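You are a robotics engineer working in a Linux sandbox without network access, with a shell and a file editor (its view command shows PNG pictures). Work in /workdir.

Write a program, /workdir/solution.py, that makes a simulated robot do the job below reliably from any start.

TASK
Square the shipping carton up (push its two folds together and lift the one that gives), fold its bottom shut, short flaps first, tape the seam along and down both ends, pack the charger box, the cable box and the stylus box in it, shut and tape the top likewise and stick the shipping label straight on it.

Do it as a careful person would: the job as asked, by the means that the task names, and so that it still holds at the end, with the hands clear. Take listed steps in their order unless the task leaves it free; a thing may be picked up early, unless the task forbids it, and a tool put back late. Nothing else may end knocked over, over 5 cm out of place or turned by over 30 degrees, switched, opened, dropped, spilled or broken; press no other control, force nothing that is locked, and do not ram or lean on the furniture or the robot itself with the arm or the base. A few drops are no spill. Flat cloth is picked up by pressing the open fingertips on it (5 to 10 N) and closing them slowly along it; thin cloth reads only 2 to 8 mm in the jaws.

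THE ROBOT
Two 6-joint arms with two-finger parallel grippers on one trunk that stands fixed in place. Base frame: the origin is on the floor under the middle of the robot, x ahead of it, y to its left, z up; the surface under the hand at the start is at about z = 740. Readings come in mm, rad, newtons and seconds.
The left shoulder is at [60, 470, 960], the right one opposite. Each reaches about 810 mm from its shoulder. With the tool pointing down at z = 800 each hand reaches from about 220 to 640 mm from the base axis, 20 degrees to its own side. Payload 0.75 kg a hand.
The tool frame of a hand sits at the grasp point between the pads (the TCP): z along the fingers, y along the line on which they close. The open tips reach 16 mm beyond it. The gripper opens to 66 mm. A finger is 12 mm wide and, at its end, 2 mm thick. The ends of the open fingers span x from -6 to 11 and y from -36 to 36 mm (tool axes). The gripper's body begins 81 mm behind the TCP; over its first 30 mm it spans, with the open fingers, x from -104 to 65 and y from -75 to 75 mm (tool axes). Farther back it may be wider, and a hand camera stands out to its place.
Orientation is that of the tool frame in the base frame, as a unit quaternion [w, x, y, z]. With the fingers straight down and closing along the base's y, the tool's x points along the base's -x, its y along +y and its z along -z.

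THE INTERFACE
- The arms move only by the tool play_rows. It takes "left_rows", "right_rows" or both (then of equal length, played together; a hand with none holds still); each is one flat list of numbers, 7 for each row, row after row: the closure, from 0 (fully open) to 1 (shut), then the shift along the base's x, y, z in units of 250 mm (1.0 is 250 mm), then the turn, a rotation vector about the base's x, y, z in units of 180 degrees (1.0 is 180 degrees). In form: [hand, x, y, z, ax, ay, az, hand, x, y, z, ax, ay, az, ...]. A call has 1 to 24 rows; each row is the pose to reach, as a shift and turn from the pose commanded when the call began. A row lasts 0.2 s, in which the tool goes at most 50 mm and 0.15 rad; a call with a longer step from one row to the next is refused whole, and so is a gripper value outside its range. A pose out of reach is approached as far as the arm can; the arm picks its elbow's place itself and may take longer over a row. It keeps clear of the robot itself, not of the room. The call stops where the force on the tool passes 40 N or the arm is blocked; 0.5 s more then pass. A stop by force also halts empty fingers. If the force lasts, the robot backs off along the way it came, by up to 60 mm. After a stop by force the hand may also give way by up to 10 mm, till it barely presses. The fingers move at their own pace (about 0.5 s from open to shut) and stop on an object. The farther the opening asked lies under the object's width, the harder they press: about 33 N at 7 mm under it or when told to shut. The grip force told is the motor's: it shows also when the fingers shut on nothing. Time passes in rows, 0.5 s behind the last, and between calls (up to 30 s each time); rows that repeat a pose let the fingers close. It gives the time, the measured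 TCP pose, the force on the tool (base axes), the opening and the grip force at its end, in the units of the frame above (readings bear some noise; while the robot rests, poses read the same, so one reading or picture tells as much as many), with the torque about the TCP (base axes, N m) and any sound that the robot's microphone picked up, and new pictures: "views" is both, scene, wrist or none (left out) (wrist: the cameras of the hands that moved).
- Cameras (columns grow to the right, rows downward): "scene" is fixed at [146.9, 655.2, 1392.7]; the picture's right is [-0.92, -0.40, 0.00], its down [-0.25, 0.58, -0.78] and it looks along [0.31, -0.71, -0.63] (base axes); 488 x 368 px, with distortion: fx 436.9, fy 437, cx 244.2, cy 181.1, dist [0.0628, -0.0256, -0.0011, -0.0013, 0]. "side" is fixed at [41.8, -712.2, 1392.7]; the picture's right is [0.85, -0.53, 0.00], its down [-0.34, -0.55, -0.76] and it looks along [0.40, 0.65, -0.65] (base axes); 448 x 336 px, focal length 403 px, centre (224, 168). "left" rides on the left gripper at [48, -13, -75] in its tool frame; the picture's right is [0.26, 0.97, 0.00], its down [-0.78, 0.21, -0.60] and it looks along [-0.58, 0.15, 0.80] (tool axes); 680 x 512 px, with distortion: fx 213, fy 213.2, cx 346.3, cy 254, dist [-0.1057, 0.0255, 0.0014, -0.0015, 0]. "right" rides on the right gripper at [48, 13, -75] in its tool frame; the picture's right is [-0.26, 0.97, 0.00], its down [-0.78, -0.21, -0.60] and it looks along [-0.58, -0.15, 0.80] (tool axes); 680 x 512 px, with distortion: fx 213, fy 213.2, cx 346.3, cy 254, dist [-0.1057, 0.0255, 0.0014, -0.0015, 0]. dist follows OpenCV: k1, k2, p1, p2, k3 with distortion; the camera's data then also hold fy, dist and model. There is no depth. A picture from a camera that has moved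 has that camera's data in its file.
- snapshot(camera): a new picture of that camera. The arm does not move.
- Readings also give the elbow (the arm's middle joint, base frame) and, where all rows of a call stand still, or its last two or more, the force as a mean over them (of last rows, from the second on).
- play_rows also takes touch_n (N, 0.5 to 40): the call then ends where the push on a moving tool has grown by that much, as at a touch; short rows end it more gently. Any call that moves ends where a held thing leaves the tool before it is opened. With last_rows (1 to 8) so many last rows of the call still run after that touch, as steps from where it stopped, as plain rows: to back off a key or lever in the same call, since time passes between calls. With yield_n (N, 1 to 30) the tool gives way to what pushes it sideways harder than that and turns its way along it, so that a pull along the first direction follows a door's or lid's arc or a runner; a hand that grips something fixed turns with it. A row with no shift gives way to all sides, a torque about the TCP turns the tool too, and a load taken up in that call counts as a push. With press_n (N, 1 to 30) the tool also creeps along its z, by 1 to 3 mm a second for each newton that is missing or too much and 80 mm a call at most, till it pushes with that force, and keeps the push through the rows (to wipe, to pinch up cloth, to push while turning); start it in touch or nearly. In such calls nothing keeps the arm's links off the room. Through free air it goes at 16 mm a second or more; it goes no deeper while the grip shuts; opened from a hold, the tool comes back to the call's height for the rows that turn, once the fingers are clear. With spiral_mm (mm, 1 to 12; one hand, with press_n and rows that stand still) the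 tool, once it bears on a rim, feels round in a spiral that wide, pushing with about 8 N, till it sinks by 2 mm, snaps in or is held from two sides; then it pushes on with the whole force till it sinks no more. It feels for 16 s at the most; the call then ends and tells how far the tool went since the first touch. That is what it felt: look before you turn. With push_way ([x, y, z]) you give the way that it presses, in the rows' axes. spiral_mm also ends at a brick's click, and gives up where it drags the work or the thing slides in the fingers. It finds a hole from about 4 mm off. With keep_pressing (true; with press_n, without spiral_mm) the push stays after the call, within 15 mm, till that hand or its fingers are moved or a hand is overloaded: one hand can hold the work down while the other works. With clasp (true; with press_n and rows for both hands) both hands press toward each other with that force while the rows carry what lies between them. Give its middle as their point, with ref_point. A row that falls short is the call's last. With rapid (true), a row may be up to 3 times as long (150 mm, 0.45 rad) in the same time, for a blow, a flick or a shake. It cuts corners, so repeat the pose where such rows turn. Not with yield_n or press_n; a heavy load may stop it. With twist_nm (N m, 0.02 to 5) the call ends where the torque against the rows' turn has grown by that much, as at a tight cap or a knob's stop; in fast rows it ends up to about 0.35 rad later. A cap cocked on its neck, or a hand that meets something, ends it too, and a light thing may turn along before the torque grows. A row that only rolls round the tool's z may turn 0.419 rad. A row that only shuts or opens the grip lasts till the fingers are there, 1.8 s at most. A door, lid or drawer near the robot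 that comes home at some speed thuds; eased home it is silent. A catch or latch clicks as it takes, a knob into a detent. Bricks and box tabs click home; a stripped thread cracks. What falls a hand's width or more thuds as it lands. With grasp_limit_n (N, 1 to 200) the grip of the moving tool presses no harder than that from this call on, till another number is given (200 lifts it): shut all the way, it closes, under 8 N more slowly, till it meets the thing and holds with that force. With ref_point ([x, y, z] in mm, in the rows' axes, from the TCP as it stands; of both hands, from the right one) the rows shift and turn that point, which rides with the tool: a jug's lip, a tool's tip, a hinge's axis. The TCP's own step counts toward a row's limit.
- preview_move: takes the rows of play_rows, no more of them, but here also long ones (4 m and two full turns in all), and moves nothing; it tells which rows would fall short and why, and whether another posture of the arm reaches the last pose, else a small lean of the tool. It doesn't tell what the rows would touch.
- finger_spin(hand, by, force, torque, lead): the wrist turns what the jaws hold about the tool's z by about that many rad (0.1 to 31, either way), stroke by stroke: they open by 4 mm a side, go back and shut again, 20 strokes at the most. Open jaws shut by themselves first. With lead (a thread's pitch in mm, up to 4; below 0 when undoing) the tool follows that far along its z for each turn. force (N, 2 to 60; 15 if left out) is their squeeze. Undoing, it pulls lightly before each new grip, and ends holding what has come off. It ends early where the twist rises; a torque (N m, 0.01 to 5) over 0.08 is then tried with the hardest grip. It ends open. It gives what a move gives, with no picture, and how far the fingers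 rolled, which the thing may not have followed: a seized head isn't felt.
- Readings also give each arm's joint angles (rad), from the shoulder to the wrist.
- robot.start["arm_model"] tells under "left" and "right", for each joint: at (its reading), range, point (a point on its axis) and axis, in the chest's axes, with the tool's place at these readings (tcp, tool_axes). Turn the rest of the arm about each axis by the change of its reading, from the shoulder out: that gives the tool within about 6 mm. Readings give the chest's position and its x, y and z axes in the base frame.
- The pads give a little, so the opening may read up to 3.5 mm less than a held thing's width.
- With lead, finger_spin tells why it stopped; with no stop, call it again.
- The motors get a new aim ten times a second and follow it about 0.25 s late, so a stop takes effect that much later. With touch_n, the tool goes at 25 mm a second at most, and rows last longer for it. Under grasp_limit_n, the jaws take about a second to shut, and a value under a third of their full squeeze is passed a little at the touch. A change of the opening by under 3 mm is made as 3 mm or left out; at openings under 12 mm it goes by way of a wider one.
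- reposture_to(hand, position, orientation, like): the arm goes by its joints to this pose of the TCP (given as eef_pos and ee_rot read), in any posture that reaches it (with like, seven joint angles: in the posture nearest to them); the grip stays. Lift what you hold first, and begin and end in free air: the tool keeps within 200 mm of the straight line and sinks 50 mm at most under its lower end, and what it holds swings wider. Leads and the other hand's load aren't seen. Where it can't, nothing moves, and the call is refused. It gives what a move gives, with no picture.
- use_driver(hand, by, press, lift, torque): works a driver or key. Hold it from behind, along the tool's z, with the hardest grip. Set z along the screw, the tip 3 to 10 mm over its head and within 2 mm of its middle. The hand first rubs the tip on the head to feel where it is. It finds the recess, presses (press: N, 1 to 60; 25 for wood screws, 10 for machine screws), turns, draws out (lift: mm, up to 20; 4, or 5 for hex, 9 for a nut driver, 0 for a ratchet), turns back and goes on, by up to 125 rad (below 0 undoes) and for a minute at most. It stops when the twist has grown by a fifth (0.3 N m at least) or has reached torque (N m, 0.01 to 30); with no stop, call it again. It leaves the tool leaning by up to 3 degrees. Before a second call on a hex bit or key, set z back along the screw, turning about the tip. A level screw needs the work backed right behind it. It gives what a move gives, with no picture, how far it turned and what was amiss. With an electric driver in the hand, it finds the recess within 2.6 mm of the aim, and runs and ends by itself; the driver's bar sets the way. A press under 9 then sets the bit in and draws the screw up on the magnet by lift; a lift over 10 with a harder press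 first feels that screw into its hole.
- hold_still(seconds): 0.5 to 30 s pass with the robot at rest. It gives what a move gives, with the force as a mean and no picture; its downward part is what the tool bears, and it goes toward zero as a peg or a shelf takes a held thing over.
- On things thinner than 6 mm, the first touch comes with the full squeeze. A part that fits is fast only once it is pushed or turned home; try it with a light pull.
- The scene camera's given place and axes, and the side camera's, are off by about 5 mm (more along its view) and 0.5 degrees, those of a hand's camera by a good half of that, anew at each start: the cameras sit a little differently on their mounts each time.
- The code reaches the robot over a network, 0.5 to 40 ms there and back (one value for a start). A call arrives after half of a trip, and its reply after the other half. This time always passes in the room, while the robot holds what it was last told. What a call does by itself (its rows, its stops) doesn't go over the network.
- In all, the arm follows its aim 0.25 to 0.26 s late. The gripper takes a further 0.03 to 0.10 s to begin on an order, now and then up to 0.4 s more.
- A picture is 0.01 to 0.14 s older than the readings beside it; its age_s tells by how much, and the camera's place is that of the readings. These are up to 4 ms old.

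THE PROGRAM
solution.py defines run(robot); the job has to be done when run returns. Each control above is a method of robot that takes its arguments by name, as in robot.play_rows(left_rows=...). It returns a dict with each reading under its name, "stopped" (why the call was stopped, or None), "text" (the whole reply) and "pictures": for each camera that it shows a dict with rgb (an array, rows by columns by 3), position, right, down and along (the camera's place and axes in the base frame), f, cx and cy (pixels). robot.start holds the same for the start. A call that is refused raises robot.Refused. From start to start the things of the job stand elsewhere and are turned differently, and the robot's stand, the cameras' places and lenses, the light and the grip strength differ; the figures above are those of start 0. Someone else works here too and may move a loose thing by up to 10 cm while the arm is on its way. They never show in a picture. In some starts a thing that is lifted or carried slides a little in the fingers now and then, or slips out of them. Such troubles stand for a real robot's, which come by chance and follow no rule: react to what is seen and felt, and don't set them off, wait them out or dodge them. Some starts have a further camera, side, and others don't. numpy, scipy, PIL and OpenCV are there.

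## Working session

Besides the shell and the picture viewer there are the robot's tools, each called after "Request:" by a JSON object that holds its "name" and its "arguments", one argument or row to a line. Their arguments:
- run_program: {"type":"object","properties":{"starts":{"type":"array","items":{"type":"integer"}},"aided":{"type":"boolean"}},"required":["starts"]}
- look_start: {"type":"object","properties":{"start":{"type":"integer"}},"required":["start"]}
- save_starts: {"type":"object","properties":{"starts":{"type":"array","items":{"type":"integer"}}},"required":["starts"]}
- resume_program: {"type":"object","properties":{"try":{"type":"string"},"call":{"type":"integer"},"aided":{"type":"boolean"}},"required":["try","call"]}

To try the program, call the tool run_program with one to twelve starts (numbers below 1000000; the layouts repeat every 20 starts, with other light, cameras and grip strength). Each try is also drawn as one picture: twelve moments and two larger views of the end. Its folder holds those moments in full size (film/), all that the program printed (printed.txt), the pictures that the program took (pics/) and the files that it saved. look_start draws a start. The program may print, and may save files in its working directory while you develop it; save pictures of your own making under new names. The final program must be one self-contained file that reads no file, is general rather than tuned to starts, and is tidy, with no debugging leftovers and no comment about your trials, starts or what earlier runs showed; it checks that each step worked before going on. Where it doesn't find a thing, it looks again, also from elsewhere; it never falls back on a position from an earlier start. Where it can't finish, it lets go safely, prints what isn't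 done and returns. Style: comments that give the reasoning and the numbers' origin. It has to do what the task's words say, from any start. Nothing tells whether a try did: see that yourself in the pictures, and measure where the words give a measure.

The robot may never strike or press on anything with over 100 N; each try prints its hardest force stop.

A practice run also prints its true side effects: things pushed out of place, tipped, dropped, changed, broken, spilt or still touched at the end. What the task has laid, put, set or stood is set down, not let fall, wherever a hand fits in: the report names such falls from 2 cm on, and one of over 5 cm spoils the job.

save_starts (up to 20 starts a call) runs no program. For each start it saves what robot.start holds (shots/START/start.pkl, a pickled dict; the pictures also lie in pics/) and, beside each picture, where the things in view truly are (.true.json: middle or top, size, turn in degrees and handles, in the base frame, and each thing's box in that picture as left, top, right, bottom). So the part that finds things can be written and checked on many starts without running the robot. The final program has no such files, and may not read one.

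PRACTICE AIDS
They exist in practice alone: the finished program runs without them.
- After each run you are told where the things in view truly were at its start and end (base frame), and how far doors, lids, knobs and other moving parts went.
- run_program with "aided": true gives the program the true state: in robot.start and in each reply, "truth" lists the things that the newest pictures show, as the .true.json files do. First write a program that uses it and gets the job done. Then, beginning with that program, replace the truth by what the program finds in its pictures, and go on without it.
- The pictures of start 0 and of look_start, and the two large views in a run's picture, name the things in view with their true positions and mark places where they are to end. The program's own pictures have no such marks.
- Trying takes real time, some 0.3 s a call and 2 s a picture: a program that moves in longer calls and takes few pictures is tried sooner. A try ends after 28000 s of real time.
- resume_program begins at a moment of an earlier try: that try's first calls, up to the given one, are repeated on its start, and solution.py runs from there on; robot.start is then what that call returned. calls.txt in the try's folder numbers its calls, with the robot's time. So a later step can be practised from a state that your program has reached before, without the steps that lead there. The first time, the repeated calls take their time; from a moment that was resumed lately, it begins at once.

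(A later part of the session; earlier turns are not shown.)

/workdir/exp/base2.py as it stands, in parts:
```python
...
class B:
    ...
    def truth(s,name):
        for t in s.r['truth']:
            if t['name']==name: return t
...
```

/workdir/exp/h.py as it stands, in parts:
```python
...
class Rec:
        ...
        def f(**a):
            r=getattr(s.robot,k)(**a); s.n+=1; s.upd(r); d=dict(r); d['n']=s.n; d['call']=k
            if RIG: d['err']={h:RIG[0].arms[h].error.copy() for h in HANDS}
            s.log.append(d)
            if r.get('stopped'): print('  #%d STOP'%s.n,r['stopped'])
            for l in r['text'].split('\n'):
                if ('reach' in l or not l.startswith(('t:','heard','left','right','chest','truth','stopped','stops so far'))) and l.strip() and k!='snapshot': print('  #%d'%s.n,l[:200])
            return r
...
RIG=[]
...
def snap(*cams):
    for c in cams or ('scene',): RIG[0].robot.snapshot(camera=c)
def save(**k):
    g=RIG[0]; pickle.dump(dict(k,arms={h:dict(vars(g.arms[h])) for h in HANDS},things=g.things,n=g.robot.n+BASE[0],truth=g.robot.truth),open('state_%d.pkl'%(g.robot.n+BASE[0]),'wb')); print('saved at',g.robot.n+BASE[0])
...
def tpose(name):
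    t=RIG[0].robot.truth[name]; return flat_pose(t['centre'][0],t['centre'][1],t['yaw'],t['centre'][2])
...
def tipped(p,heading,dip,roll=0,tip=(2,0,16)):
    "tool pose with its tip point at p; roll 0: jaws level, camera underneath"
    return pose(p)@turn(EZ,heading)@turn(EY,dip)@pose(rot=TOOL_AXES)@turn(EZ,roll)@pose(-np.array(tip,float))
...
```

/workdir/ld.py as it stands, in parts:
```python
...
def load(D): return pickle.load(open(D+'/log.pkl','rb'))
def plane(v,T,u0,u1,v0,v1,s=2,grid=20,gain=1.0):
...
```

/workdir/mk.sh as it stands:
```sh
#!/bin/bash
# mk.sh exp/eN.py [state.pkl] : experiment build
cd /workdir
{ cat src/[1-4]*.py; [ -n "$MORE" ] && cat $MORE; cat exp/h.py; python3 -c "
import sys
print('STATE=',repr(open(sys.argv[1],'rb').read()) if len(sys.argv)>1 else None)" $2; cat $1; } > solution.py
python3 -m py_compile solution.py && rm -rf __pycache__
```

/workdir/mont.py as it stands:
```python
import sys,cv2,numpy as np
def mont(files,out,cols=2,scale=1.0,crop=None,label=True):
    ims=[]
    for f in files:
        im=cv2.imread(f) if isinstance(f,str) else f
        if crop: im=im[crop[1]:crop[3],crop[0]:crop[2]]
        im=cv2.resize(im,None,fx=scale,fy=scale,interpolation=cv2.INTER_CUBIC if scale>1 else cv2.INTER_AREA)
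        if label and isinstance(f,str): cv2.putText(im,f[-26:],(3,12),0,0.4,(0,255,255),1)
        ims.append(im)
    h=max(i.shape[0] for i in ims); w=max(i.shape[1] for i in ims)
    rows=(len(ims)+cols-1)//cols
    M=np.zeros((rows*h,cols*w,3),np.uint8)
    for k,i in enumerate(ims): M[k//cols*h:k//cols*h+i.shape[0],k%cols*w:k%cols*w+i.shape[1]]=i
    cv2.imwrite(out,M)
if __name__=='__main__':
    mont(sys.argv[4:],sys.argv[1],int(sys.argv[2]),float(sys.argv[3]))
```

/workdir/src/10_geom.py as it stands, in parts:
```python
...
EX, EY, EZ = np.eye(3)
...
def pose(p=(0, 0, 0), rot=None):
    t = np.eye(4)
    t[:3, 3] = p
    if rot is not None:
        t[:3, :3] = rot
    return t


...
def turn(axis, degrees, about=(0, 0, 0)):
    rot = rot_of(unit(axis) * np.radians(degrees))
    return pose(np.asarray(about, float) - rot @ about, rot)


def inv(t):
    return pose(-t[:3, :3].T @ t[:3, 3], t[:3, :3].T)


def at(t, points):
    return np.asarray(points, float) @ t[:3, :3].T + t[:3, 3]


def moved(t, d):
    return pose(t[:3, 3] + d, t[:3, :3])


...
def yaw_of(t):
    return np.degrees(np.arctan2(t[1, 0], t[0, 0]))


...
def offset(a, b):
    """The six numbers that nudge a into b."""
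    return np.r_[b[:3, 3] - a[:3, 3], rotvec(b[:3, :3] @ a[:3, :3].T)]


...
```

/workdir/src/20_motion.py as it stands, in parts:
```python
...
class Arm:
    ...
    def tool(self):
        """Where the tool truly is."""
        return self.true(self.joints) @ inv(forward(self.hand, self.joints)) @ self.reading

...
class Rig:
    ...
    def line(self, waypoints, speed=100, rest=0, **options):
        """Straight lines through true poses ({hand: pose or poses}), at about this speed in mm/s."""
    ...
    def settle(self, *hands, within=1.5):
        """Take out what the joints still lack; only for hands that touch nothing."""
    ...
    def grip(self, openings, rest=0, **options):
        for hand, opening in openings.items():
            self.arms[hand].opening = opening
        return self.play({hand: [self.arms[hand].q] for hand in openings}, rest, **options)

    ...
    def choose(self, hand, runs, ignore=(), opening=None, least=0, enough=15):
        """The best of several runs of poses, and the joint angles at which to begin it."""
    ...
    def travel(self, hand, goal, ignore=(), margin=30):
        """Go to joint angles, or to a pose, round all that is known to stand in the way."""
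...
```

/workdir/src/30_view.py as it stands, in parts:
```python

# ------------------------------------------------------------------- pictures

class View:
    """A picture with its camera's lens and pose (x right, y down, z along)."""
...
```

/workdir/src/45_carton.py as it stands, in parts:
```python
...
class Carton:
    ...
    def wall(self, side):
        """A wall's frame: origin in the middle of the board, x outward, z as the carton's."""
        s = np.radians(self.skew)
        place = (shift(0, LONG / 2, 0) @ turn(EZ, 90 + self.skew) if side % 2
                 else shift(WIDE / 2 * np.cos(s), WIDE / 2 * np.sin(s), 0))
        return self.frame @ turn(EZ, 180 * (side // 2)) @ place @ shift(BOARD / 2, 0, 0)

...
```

View /workdir/v/a.png

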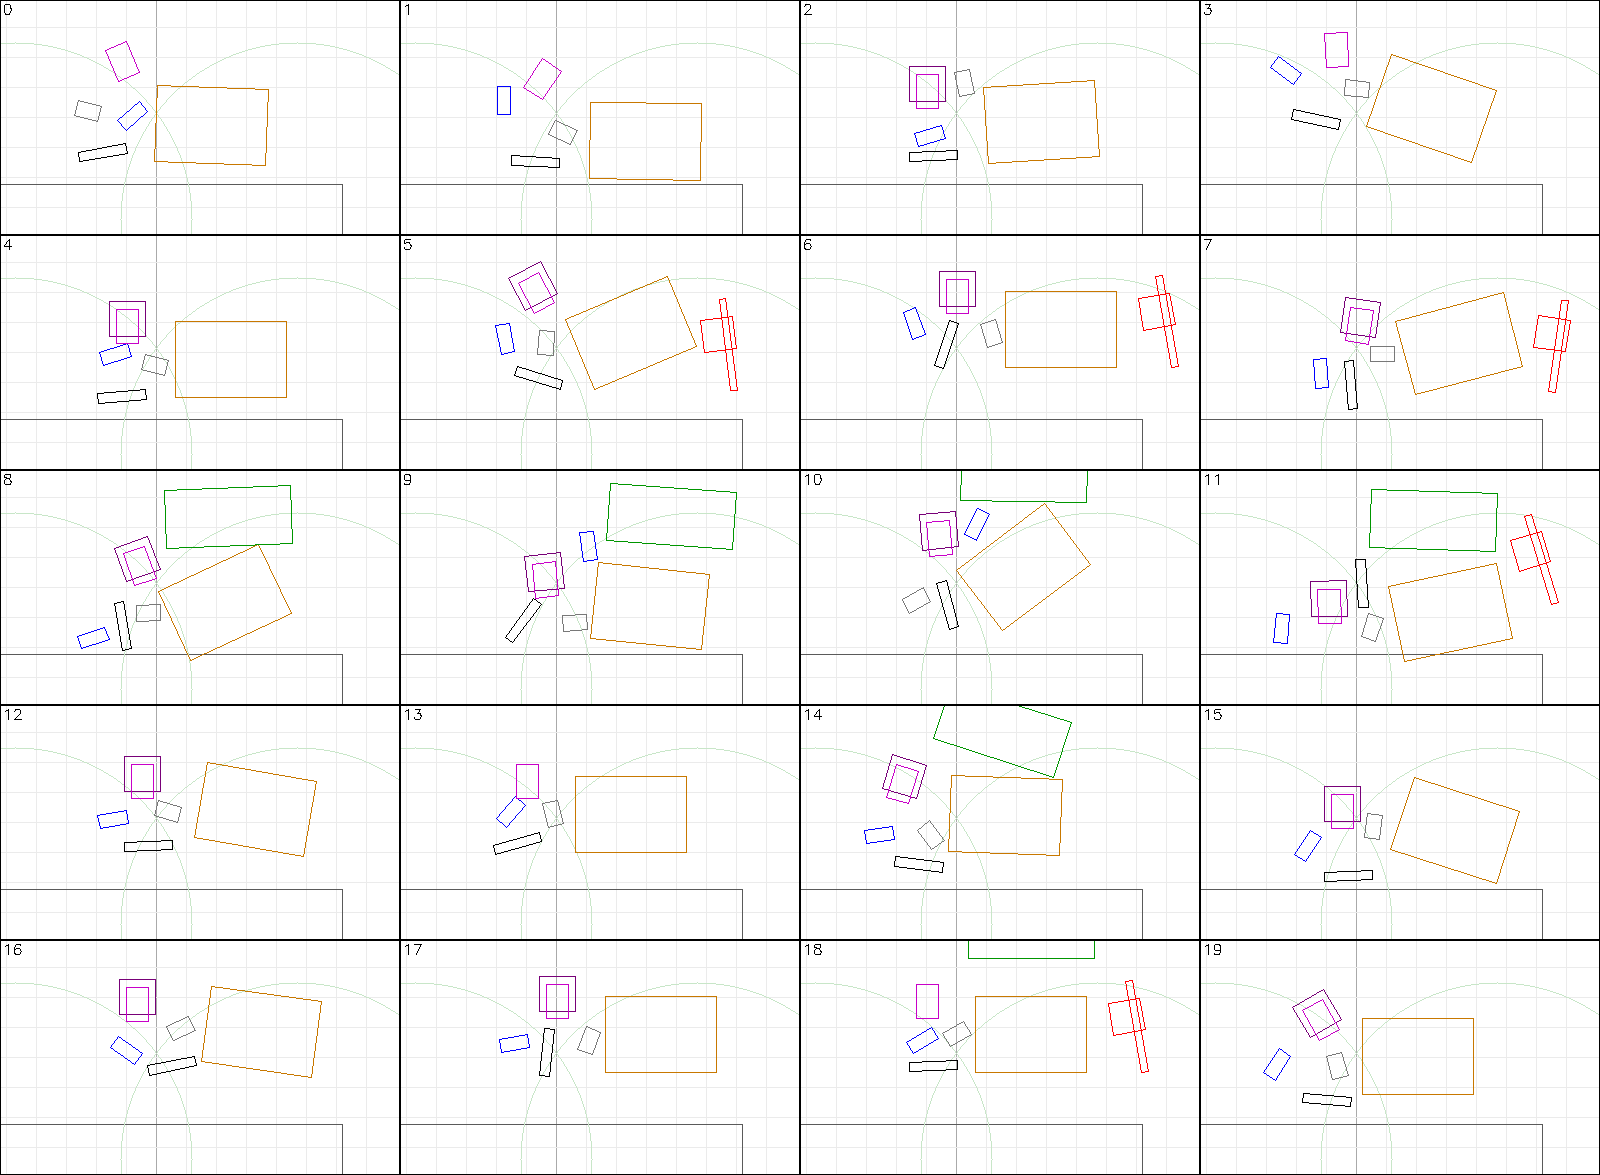

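```bash
cd /workdir && ls runs/044_start14/pics && python3 mont.py v/a.png 2 1.2 $(ls runs/044_start14/pics/*.png | sort | tail -3) runs/040_start14/pics/$(ls runs/040_start14/pics | grep left.png | tail -1)
```

```text
286_scene.json
286_scene.png
287_scene.json
287_scene.png
319_side.json
319_side.png
320_right.json
320_right.png
321_scene.json
321_scene.png
```

View /workdir/v/a.png

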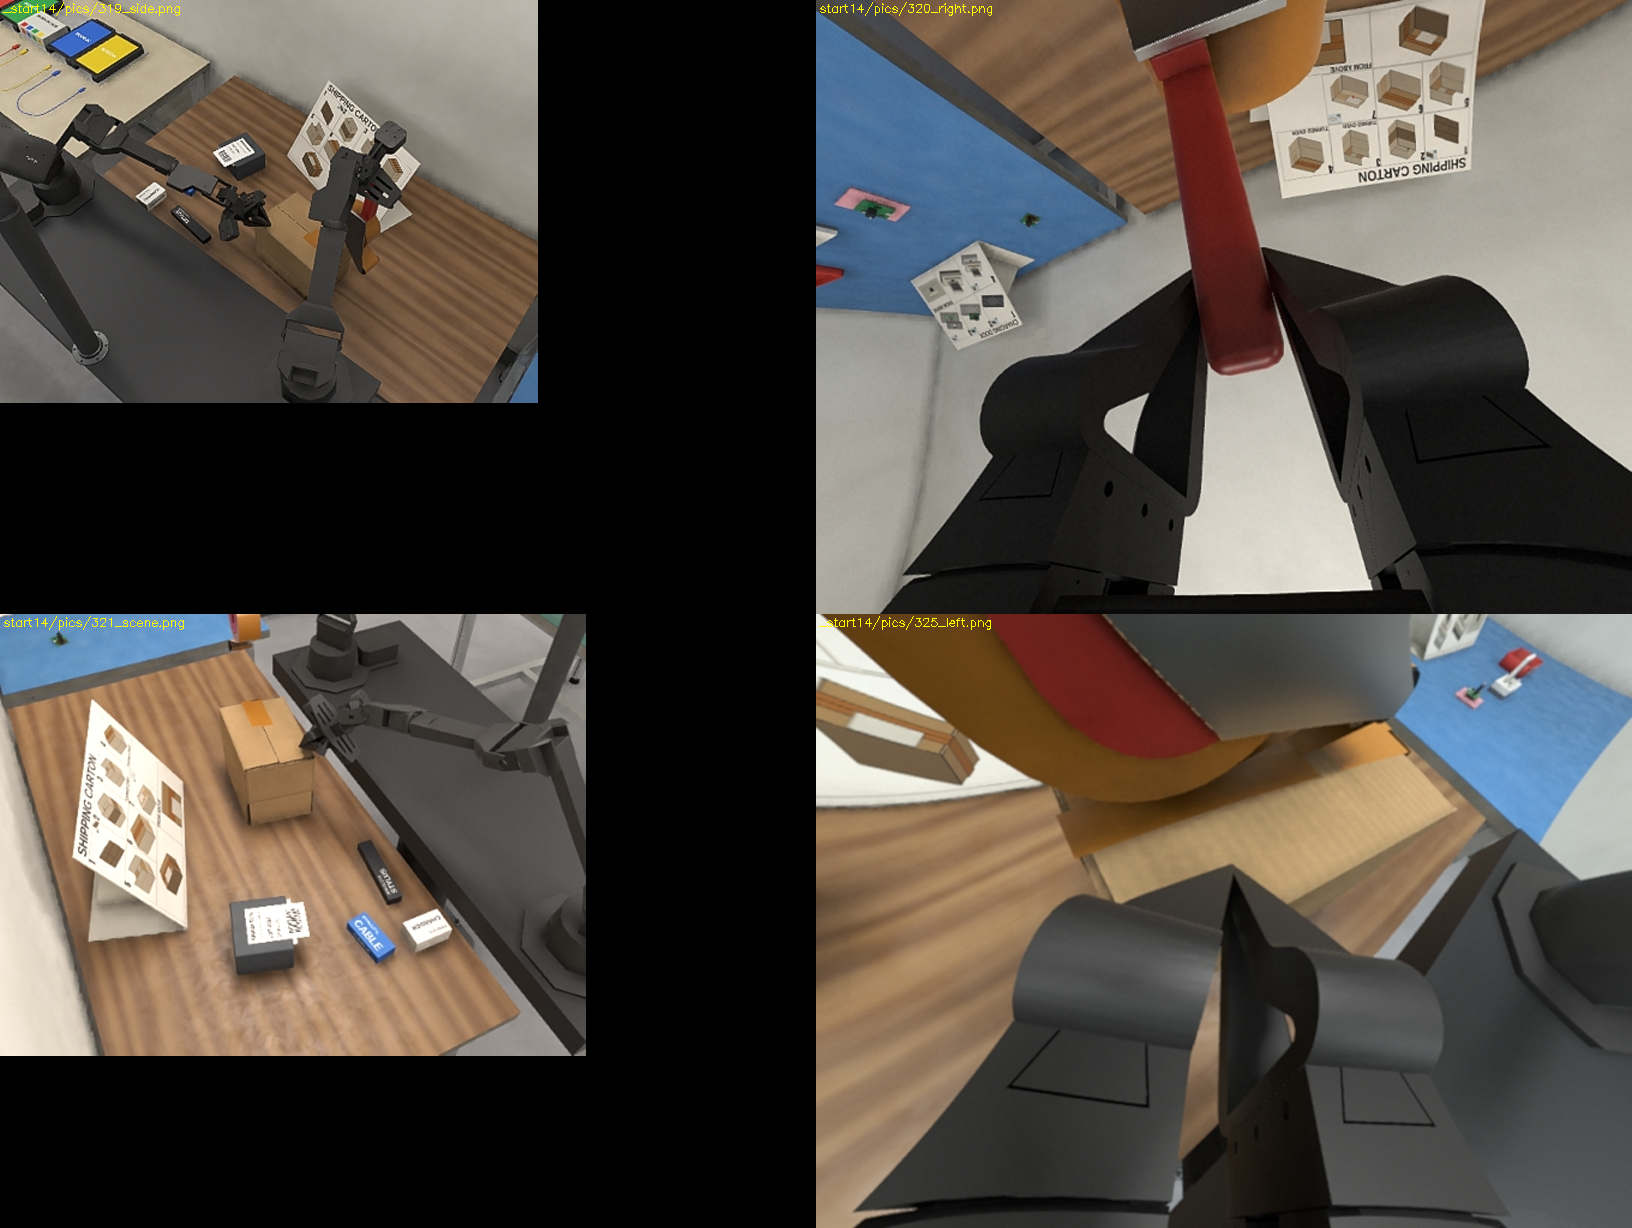

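```bash
cd /workdir
cat > exp/e29.py <<'E'
def lab(tag=''):
    g=RIG[0]; t=g.robot.truth['shipping label']; f=g.robot.truth['label feeder']; a=g.arms['left']; e=offset(a.goal,a.tool)
    print('#%d'%g.robot.n,tag,'l',a.tool[:3,3].round(),'e',e[:3].round(),'F',a.force.round(),'w',a.width,{k:v for k,v in t.items() if k not in('name','box')},'feeder',f['centre'],f['yaw'],g.reply.get('heard') or '')
def main(g,S):
    a=g.arms['left']; c=Carton(None); vars(c).update(S['c']); snap('scene'); print(g.robot.truth['shipping label'],g.robot.truth['label feeder'])
    L=tpose('shipping label')@turn(EZ,90)
    def T(x,dip,roll,z=0): return L@tipped((x,0,z),0,dip,roll,(2,0,14))
    g.grip({'left':20},grasp_limit_n=200)
    R,q=g.choose('left',[[T(-110,d,r),T(-42,d,r)] for d in(0,10,20) for r in(90,-90)],ignore=['shipping label'],least=-50); print(R[1])
    g.travel('left',q,margin=15); g.settle('left'); snap('left','scene'); lab('before'); save(c=vars(c),F=S['F'])
    g.line({'left':R[1]},speed=40); g.settle('left'); snap('left'); lab('at')
    g.grip({'left':0}); snap('left'); lab('shut')
    for d in(20,50,100):
        g.line({'left':moved(R[1],L[:3,:3]@(-d,0,d*.3))},speed=30); snap('left','side'); lab(d)
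    save(c=vars(c),F=S['F'])
E
./mk.sh exp/e29.py runs/039_start14/state_230.pkl
```

```text
(no output)
```

Request:
{"name": "resume_program", "arguments": {
  "try": "039_start14",
  "call": 230,
  "aided": true
}}

```text
start 14: the program ran to its end; ended at 452 s after 23 calls; force stops 0; side effects: ship label is still touched; ship gun is still touched; picture: runs/045_start14/film.png
truly, at the start (base frame, mm): shipping carton middle [424.0, -91.0, 742.0], turned -92.0 degrees; charger box middle [356.0, 84.0, 758.0], turned 37.0 degrees; shipping carton inside top [380.0, -89.0, 818.0], turned -92.0 degrees; cable box middle [357.0, 255.0, 752.0], turned 98.0 degrees; stylus box middle [258.0, 123.0, 751.0], turned -97.0 degrees; shipping label middle [526.0, 179.0, 815.0], turned -107.0 degrees; shipping carton left bottom flap middle [341.0, -53.0, 748.0], turned to 0.0 degrees (shut 90.0, open 0.0); shipping carton front bottom flap middle [335.0, -88.0, 742.0], turned to 0.0 degrees (shut 90.0, open 0.0); shipping carton left wall middle [426.0, -56.0, 748.0], turned to 2.0 degrees (shut 90.0, open 0.0); label feeder middle [551.0, 172.0, 777.0], turned -107.0 degrees; shipping carton back bottom flap middle [330.0, -238.0, 751.0], turned to 0.0 degrees (shut 90.0, open 0.0); shipping carton back wall middle [419.0, -241.0, 751.0], turned to 178.0 degrees (shut 90.0, open 0.0); shipping carton left top flap middle [510.0, -59.0, 748.0], turned to 0.0 degrees (shut 90.0, open 0.0); shipping carton front top flap middle [513.0, -94.0, 742.0], turned to 0.0 degrees (shut 90.0, open 0.0); shipping carton back top flap middle [508.0, -244.0, 751.0], turned to 0.0 degrees (shut 90.0, open 0.0); leaflet middle [704.0, -155.0, 873.0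], turned -108.0 degrees
truly, at the end (base frame, mm): shipping carton middle [288.0, -207.0, 866.0], turned -98.0 degrees; charger box middle [253.0, 292.0, 758.0], turned -1.0 degrees; shipping carton inside top [364.0, -217.0, 911.0], turned -98.0 degrees; cable box middle [357.0, 255.0, 752.0], turned 98.0 degrees; stylus box middle [258.0, 123.0, 751.0], turned -97.0 degrees; shipping label middle [423.0, 212.0, 826.0], turned -107.0 degrees; red tape gun middle [343.0, -378.0, 1102.0], turned 77.0 degrees; label feeder middle [551.0, 172.0, 777.0], turned -107.0 degrees; shipping carton right wall middle [349.0, -331.0, 866.0], turned to 87.6 degrees (shut 90.0, open 0.0); shipping carton left wall middle [379.0, -109.0, 866.0], turned to 87.6 degrees (shut 90.0, open 0.0); shipping carton back bottom flap middle [402.0, -228.0, 917.0], turned to 90.4 degrees (shut 90.0, open 0.0); shipping carton left top flap middle [379.0, -109.0, 782.0], turned to -0.0 degrees (shut 90.0, open 0.0); shipping carton front bottom flap middle [326.0, -212.0, 917.0], turned to 90.6 degrees (shut 90.0, open 0.0); shipping carton left bottom flap middle [373.0, -146.0, 905.0], turned to 102.9 degrees (shut 90.0, open 0.0); shipping carton back wall middle [440.0, -234.0, 866.0], turned to 92.4 degrees (shut 90.0, open 0.0); shipping carton front top flap middle [289.0, -207.0, 778.0], turned to 1.1 degrees (shut 90.0, open 0.0)
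truly, parts that move: shipping carton left bottom flap turns from 90 (shut) to 0 (open) degrees: 0 at the start, 0 to 102.9 on the way, 102.9 at the end; shipping carton front bottom flap turns from 90 (shut) to 0 (open) degrees: 0 at the start, 0 to 90.6 on the way, 90.6 at the end; shipping carton left wall turns from 90 (shut) to 0 (open) degrees: 2 at the start, 2 to 87.6 on the way, 87.6 at the end; shipping carton back bottom flap turns from 90 (shut) to 0 (open) degrees: 0 at the start, 0 to 90.4 on the way, 90.4 at the end; shipping carton back wall turns from 90 (shut) to 0 (open) degrees: 178 at the start, 92.4 to 178 on the way, 92.4 at the end; shipping carton left top flap turns from 90 (shut) to 0 (open) degrees: 0 at the start, 0 to 0 on the way, -0 at the end; shipping carton front top flap turns from 90 (shut) to 0 (open) degrees: 0 at the start, 0 to 1.1 on the way, 1.1 at the end; shipping carton back top flap turns from 90 (shut) to 0 (open) degrees: 0 at the start, 0 to 0 on the way, 0 at the end
```

```bash
cd /workdir && ./o; D=$(ls -d runs/* | tail -1); python3 mont.py v/a.png 3 0.8 $(ls $D/pics/*.png | sort | tail -10| head -9)
```

```text
runs/045_start14
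{'name': 'shipping label', 'centre': [526.0, 179.0, 815.0], 'size': [76.0, 114.0, 0.0], 'yaw': -107.0, 'tilt': 0, 'foot_top_z': [814.0, 816.0], 'n': 1} {'name': 'label feeder', 'centre': [551.0, 172.0, 777.0], 'size': [120.0, 118.0, 75.0], 'yaw': -107.0, 'tilt': 0, 'foot_top_z': [740.0, 815.0], 'n': -1}
   choose left 6 6 gap 9 [ 0.9  0.5  2.4  0.6 -1.  -1.7]
[[  0.3   0.3   0.9 472.7]
 [  1.   -0.1  -0.3 193.2]
 [ -0.    0.9  -0.3 819.8]
 [  0.    0.    0.    1. ]]
#9 before l [408. 214. 820.] e [ 0.  1. -0.] F [  3.  -5. -12.] w 20.2 {'centre': [526.0, 179.0, 815.0], 'size': [76.0, 114.0, 0.0], 'yaw': -107.0, 'tilt': 0, 'foot_top_z': [814.0, 816.0], 'n': 9} feeder [551.0, 172.0, 777.0] -107.0 
saved at 239
#12 at l [473. 192. 819.] e [ 1. -1. -1.] F [-4.  4.  7.] w 20.2 {'centre': [526.0, 179.0, 815.0], 'size': [76.0, 114.0, 0.0], 'yaw': -107.0, 'tilt': 0, 'foot_top_z': [814.0, 816.0], 'n': 12} feeder [551.0, 172.0, 777.0] -107.0 
#14 shut l [475. 193. 822.] e [ 2. -1.  3.] F [-12.   9.  11.] w 1.1 {'centre': [526.0, 179.0, 819.0], 'size': [76.0, 114.0, 0.0], 'yaw': -107.0, 'tilt': 0, 'foot_top_z': [815.0, 824.0], 'n': 14} feeder [551.0, 172.0, 777.0] -107.0 
#17 20 l [455. 200. 826.] e [1. 1. 0.] F [  8.  -6. -11.] w 0.1 {'centre': [507.0, 187.0, 822.0], 'size': [76.0, 114.0, 0.0], 'yaw': -107.0, 'tilt': 1, 'foot_top_z': [815.0, 829.0], 'n': 17} feeder [551.0, 172.0, 777.0] -107.0 
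#20 50 l [427. 209. 834.] e [ 2.  2. -0.] F [ 7. -5. -9.] w 0.1 {'centre': [478.0, 196.0, 826.0], 'size': [76.0, 114.0, 0.0], 'yaw': -107.0, 'tilt': 11, 'foot_top_z': [815.0, 838.0], 'n': 20} feeder [551.0, 172.0, 777.0] -107.0 
#23 100 l [379. 223. 852.] e [2. 1. 2.] F [  6.  -6. -10.] w 0.1 {'centre': [424.0, 212.0, 826.0], 'size': [76.0, 114.0, 0.0], 'yaw': -107.0, 'tilt': 35, 'foot_top_z': [796.0, 856.0], 'n': 23} feeder [551.0, 172.0, 777.0] -107.0 
saved at 253
```

View /workdir/v/a.png

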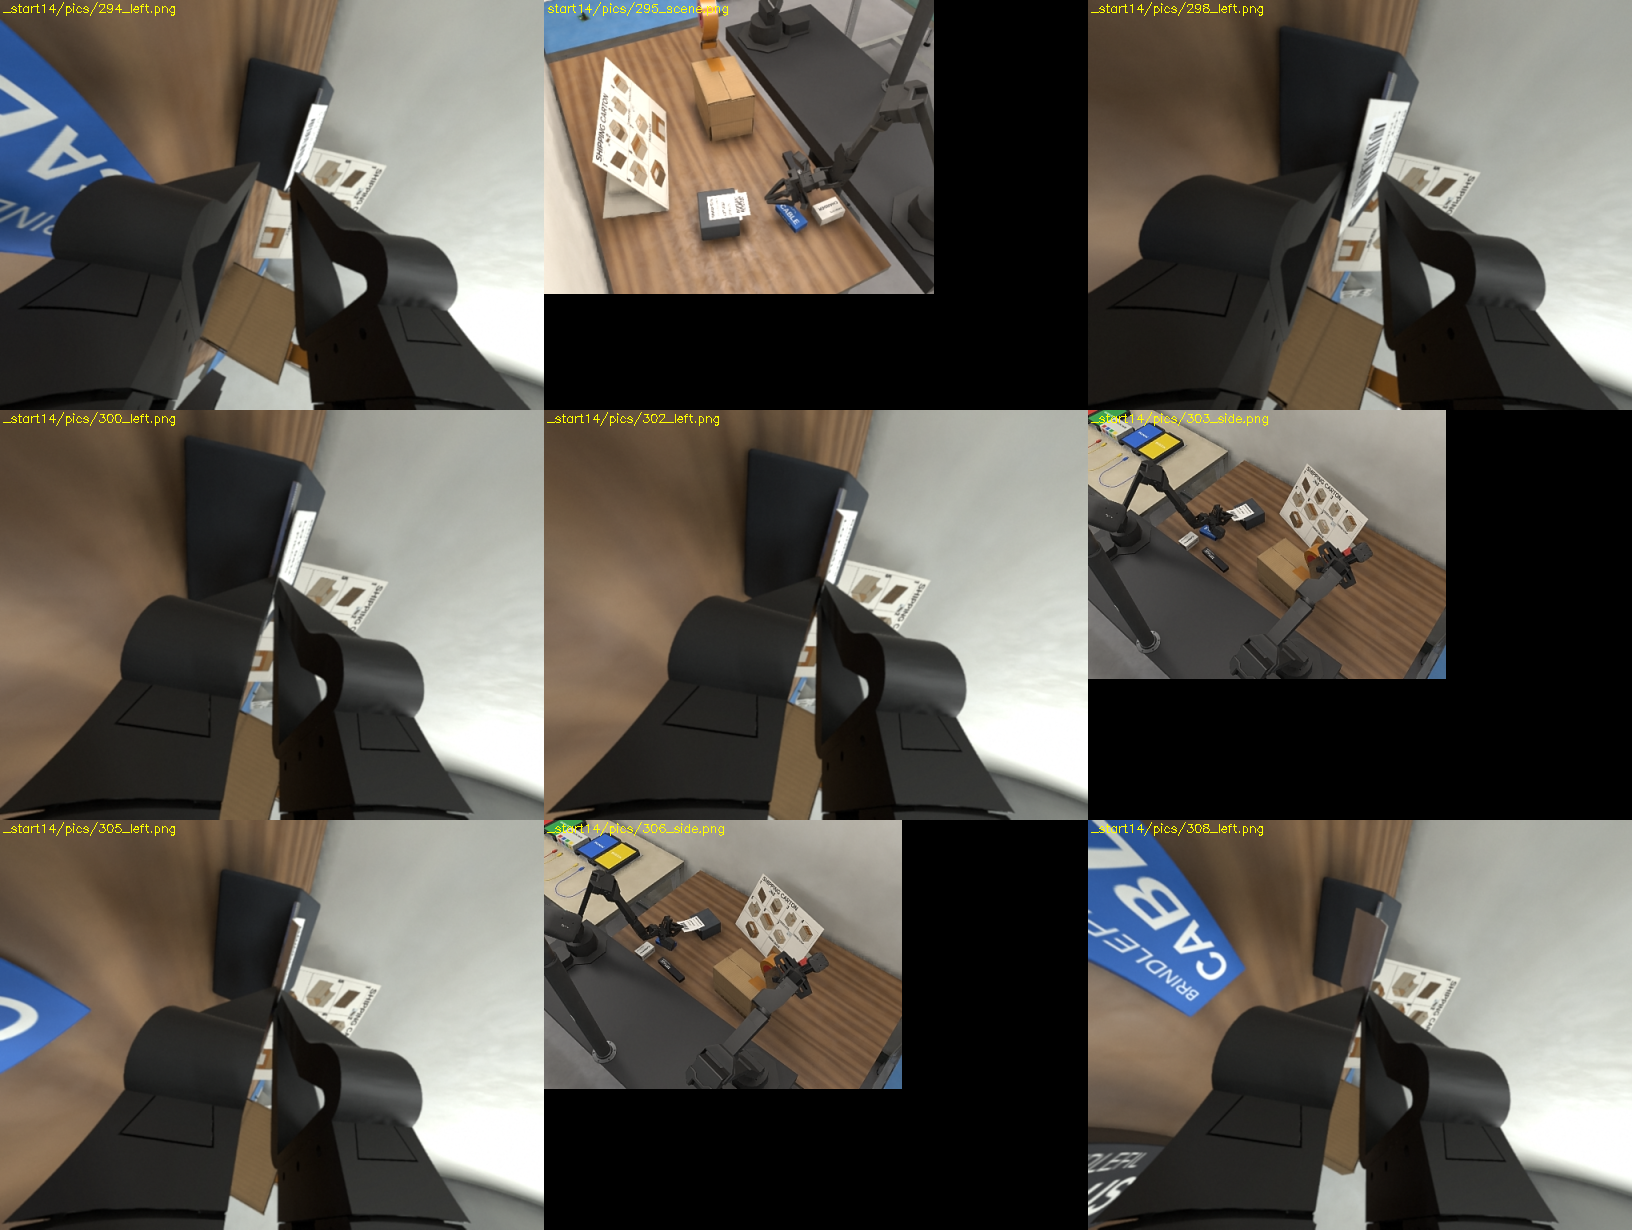

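```bash
cd /workdir && cat > exp/e30.py <<'E'
def main(g,S):
    a=g.arms['left']; c=Carton(None); vars(c).update(S['c']); snap('scene')
    def lab(tag=''):
        t=g.robot.truth['shipping label']; e=offset(a.goal,a.tool)
        print('#%d'%g.robot.n,tag,'e',e[:3].round(),'w',a.width,'label',(at(inv(c.frame),t['centre'])-(0,0,52.25)).round(),'yaw',t['yaw']-round(yaw_of(c.frame)),'tilt',t['tilt'],np.array(t['foot_top_z'])-919,g.reply.get('heard') or '')
    roll=90*np.sign(-a.tool[2,1]*1.0)
    def T(y,z,dip):
        return max((c.frame@tipped((-38,y,52.25+z),-90,dip,r,(2,0,14)) for r in(90,-90)),key=lambda T:T[2,1]*a.tool[2,1])
    g.line({'left':moved(a.goal,(0,0,150))}); g.travel('left',T(20,80,20)); g.settle('left'); lab('over')
    for y,z,d in((20,60,20),(22,50,20),(30,35,20),(38,20,22),(42,10,26),(42,5,30)):
        g.line({'left':T(y,z,d)},speed=40); lab((y,z,d))
        if z in(50,20,5): snap('left')
    snap('side'); save(c=vars(c),F=S['F'])
    g.grip({'left':8}); lab('open'); snap('left')
    for y in(55,70,100): g.line({'left':T(y,5,30)},speed=30); lab(y)
    snap('left','side'); save(c=vars(c),F=S['F'])
    g.grip({'left':40})
    def P(y,z): return c.frame@tipped((-38,y,52.25+z),-90,40,0,(4,0,16))
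    g.line({'left':T(100,60,30)}); g.travel('left',P(0,50))
    for y in(-40,0,40):
        g.line({'left':[P(y,20),P(y,-20)]},speed=60); lab(('press',y)); g.line({'left':P(y,30)}); lab('up')
    snap('left','side')
E
./mk.sh exp/e30.py runs/045_start14/state_253.pkl
```

```text
(no output)
```

Request:
{"name": "resume_program", "arguments": {
  "try": "045_start14",
  "call": 253,
  "aided": true
}}

```text
start 14: the program ran to its end; ended at 477 s after 26 calls; force stops 0; side effects: ship gun is still touched; picture: runs/046_start14/film.png
truly, at the start (base frame, mm): shipping carton middle [424.0, -91.0, 742.0], turned -92.0 degrees; charger box middle [356.0, 84.0, 758.0], turned 37.0 degrees; shipping carton inside top [380.0, -89.0, 818.0], turned -92.0 degrees; cable box middle [357.0, 255.0, 752.0], turned 98.0 degrees; stylus box middle [258.0, 123.0, 751.0], turned -97.0 degrees; shipping label middle [526.0, 179.0, 815.0], turned -107.0 degrees; shipping carton left bottom flap middle [341.0, -53.0, 748.0], turned to 0.0 degrees (shut 90.0, open 0.0); shipping carton front bottom flap middle [335.0, -88.0, 742.0], turned to 0.0 degrees (shut 90.0, open 0.0); shipping carton left wall middle [426.0, -56.0, 748.0], turned to 2.0 degrees (shut 90.0, open 0.0); label feeder middle [551.0, 172.0, 777.0], turned -107.0 degrees; shipping carton back bottom flap middle [330.0, -238.0, 751.0], turned to 0.0 degrees (shut 90.0, open 0.0); shipping carton back wall middle [419.0, -241.0, 751.0], turned to 178.0 degrees (shut 90.0, open 0.0); shipping carton left top flap middle [510.0, -59.0, 748.0], turned to 0.0 degrees (shut 90.0, open 0.0); shipping carton front top flap middle [513.0, -94.0, 742.0], turned to 0.0 degrees (shut 90.0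, open 0.0); shipping carton back top flap middle [508.0, -244.0, 751.0], turned to 0.0 degrees (shut 90.0, open 0.0); leaflet middle [704.0, -155.0, 873.0], turned -108.0 degrees
truly, at the end (base frame, mm): shipping carton middle [288.0, -184.0, 866.0], turned -101.0 degrees; charger box middle [253.0, 292.0, 758.0], turned -1.0 degrees; shipping carton inside top [363.0, -199.0, 911.0], turned -101.0 degrees; cable box middle [357.0, 255.0, 752.0], turned 98.0 degrees; stylus box middle [258.0, 123.0, 751.0], turned -97.0 degrees; shipping label middle [330.0, -193.0, 919.0], turned 168.0 degrees; shipping carton left bottom flap middle [376.0, -128.0, 905.0], turned to 102.8 degrees (shut 90.0, open 0.0); red tape gun middle [344.0, -378.0, 1102.0], turned 76.0 degrees; shipping carton front bottom flap middle [325.0, -191.0, 917.0], turned to 90.6 degrees (shut 90.0, open 0.0); shipping carton left wall middle [384.0, -92.0, 866.0], turned to 87.6 degrees (shut 90.0, open 0.0); shipping carton back bottom flap middle [400.0, -212.0, 917.0], turned to 90.4 degrees (shut 90.0, open 0.0); shipping carton right bottom flap middle [350.0, -274.0, 910.0], turned to 94.6 degrees (shut 90.0, open 0.0); shipping carton back wall middle [438.0, -219.0, 866.0], turned to 92.4 degrees (shut 90.0, open 0.0); shipping carton left top flap middle [384.0, -92.0, 782.0], turned to -0.0 degrees (shut 90.0, open 0.0); shipping carton front top flap middle [289.0, -184.0, 778.0], turned to 1.1 degrees (shut 90.0, open 0.0); shipping carton right wall middle [342.0, -311.0, 866.0], turned to 87.6 degrees (shut 90.0, open 0.0)
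truly, parts that move: shipping carton left bottom flap turns from 90 (shut) to 0 (open) degrees: 0 at the start, 0 to 102.9 on the way, 102.8 at the end; shipping carton front bottom flap turns from 90 (shut) to 0 (open) degrees: 0 at the start, 0 to 90.6 on the way, 90.6 at the end; shipping carton left wall turns from 90 (shut) to 0 (open) degrees: 2 at the start, 2 to 87.6 on the way, 87.6 at the end; shipping carton back bottom flap turns from 90 (shut) to 0 (open) degrees: 0 at the start, 0 to 90.4 on the way, 90.4 at the end; shipping carton back wall turns from 90 (shut) to 0 (open) degrees: 178 at the start, 92.4 to 178 on the way, 92.4 at the end; shipping carton left top flap turns from 90 (shut) to 0 (open) degrees: 0 at the start, 0 to 0 on the way, -0 at the end; shipping carton front top flap turns from 90 (shut) to 0 (open) degrees: 0 at the start, 0 to 1.1 on the way, 1.1 at the end; shipping carton back top flap turns from 90 (shut) to 0 (open) degrees: 0 at the start, 0 to 0 on the way, 0 at the end
EXC
```

```bash
cd /workdir && ./o; D=$(ls -d runs/* | tail -1); python3 mont.py v/a.png 3 0.8 $(ls $D/pics/*.png | sort | tail -9)
```

```text
runs/046_start14
#7 over e [-1. -1. -0.] w 0.1 label [-34. -15.  58.] yaw 180.0 tilt 35 [28. 88.] 
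#8 (20, 60, 20) e [-2. -0. 11.] w 0.1 label [-35. -16.  50.] yaw 180.0 tilt 34 [20. 79.] 
#9 (22, 50, 20) e [-0. -0. 12.] w 0.1 label [-33. -13.  40.] yaw 180.0 tilt 35 [10. 69.] 
#11 (30, 35, 20) e [3. 0. 9.] w 0.1 label [-30.  -6.  26.] yaw 180.0 tilt 30 [ 0. 52.] 
#12 (38, 20, 22) e [1. 1. 9.] w 0.1 label [-32.  -1.  18.] yaw 180.0 tilt 20 [ 0. 37.] 
#14 (42, 10, 26) e [ 2.  1. 12.] w 0.1 label [-32.   2.  15.] yaw 180.0 tilt 16 [ 0. 31.] 
#15 (42, 5, 30) e [ 0.  0. 11.] w 0.1 label [-34.  -0.  13.] yaw 180.0 tilt 10 [ 0. 26.] 
saved at 270
#18 open e [ 0.  0. 11.] w 8.2 label [-34.   2.  11.] yaw 180.0 tilt 11 [ 0. 22.] 
#20 55 e [ 0.  0. 10.] w 8.2 label [-36.  15.  10.] yaw 178.0 tilt 11 [ 0. 20.] 
#21 70 e [-0.  0.  9.] w 8.2 label [-37.  21.   8.] yaw 176.0 tilt 9 [ 0. 17.] 
#22 100 e [-1.  1. 10.] w 8.2 label [-37.  22.   0.] yaw 176.0 tilt 1 [-1.  0.] 
saved at 277
Traceback (most recent call last):
  File "solution.py", line 796, in run
    try: main(g,S)
         ~~~~^^^^^
  File "solution.py", line 902, in main
    g.line({'left':T(100,60,30)}); g.travel('left',P(0,50))
                                   ~~~~~~~~^^^^^^^^^^^^^^^^
  File "solution.py", line 434, in travel
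    raise Failed("a place lies out of the arm's reach")
<run_path>.Failed: a place lies out of the arm's reach
```

```bash
cd /workdir
cat > /tmp/t.py <<'E'
import sys; sys.path.insert(0,'/workdir')
from ld import *
ims=[]
for s in range(20):
    st_=pickle.load(open(f'/workdir/shots/{s}/start.pkl','rb')); P=st_['pictures']
    T=pose((0,0,740),np.array([[0,-1,0],[-1,0,0],[0,0,-1.]]))
    im=plane(View(P['scene']),T,-700,900,-950,-50,s=.25,grid=0)
    if 'side' in P:
        i2=plane(View(P['side']),T,-700,900,-950,-50,s=.25,grid=0); m=im.sum(2)==0; im[m]=i2[m]
    for v in range(-600,900,200): im[::4,int((v+700)*.25)]=(0,255,255) if v else (0,0,255)
    for v in range(-900,-50,200): im[int((v+950)*.25),::4]=(0,255,255)
    cv2.putText(im,str(s),(2,14),0,.5,(255,255,255),1); ims.append(im)
cv2.imwrite('/workdir/v/a.png',np.vstack([np.hstack(ims[i:i+4]) for i in range(0,20,4)]))
E
python3 /tmp/t.py
```

```text
(no output)
```

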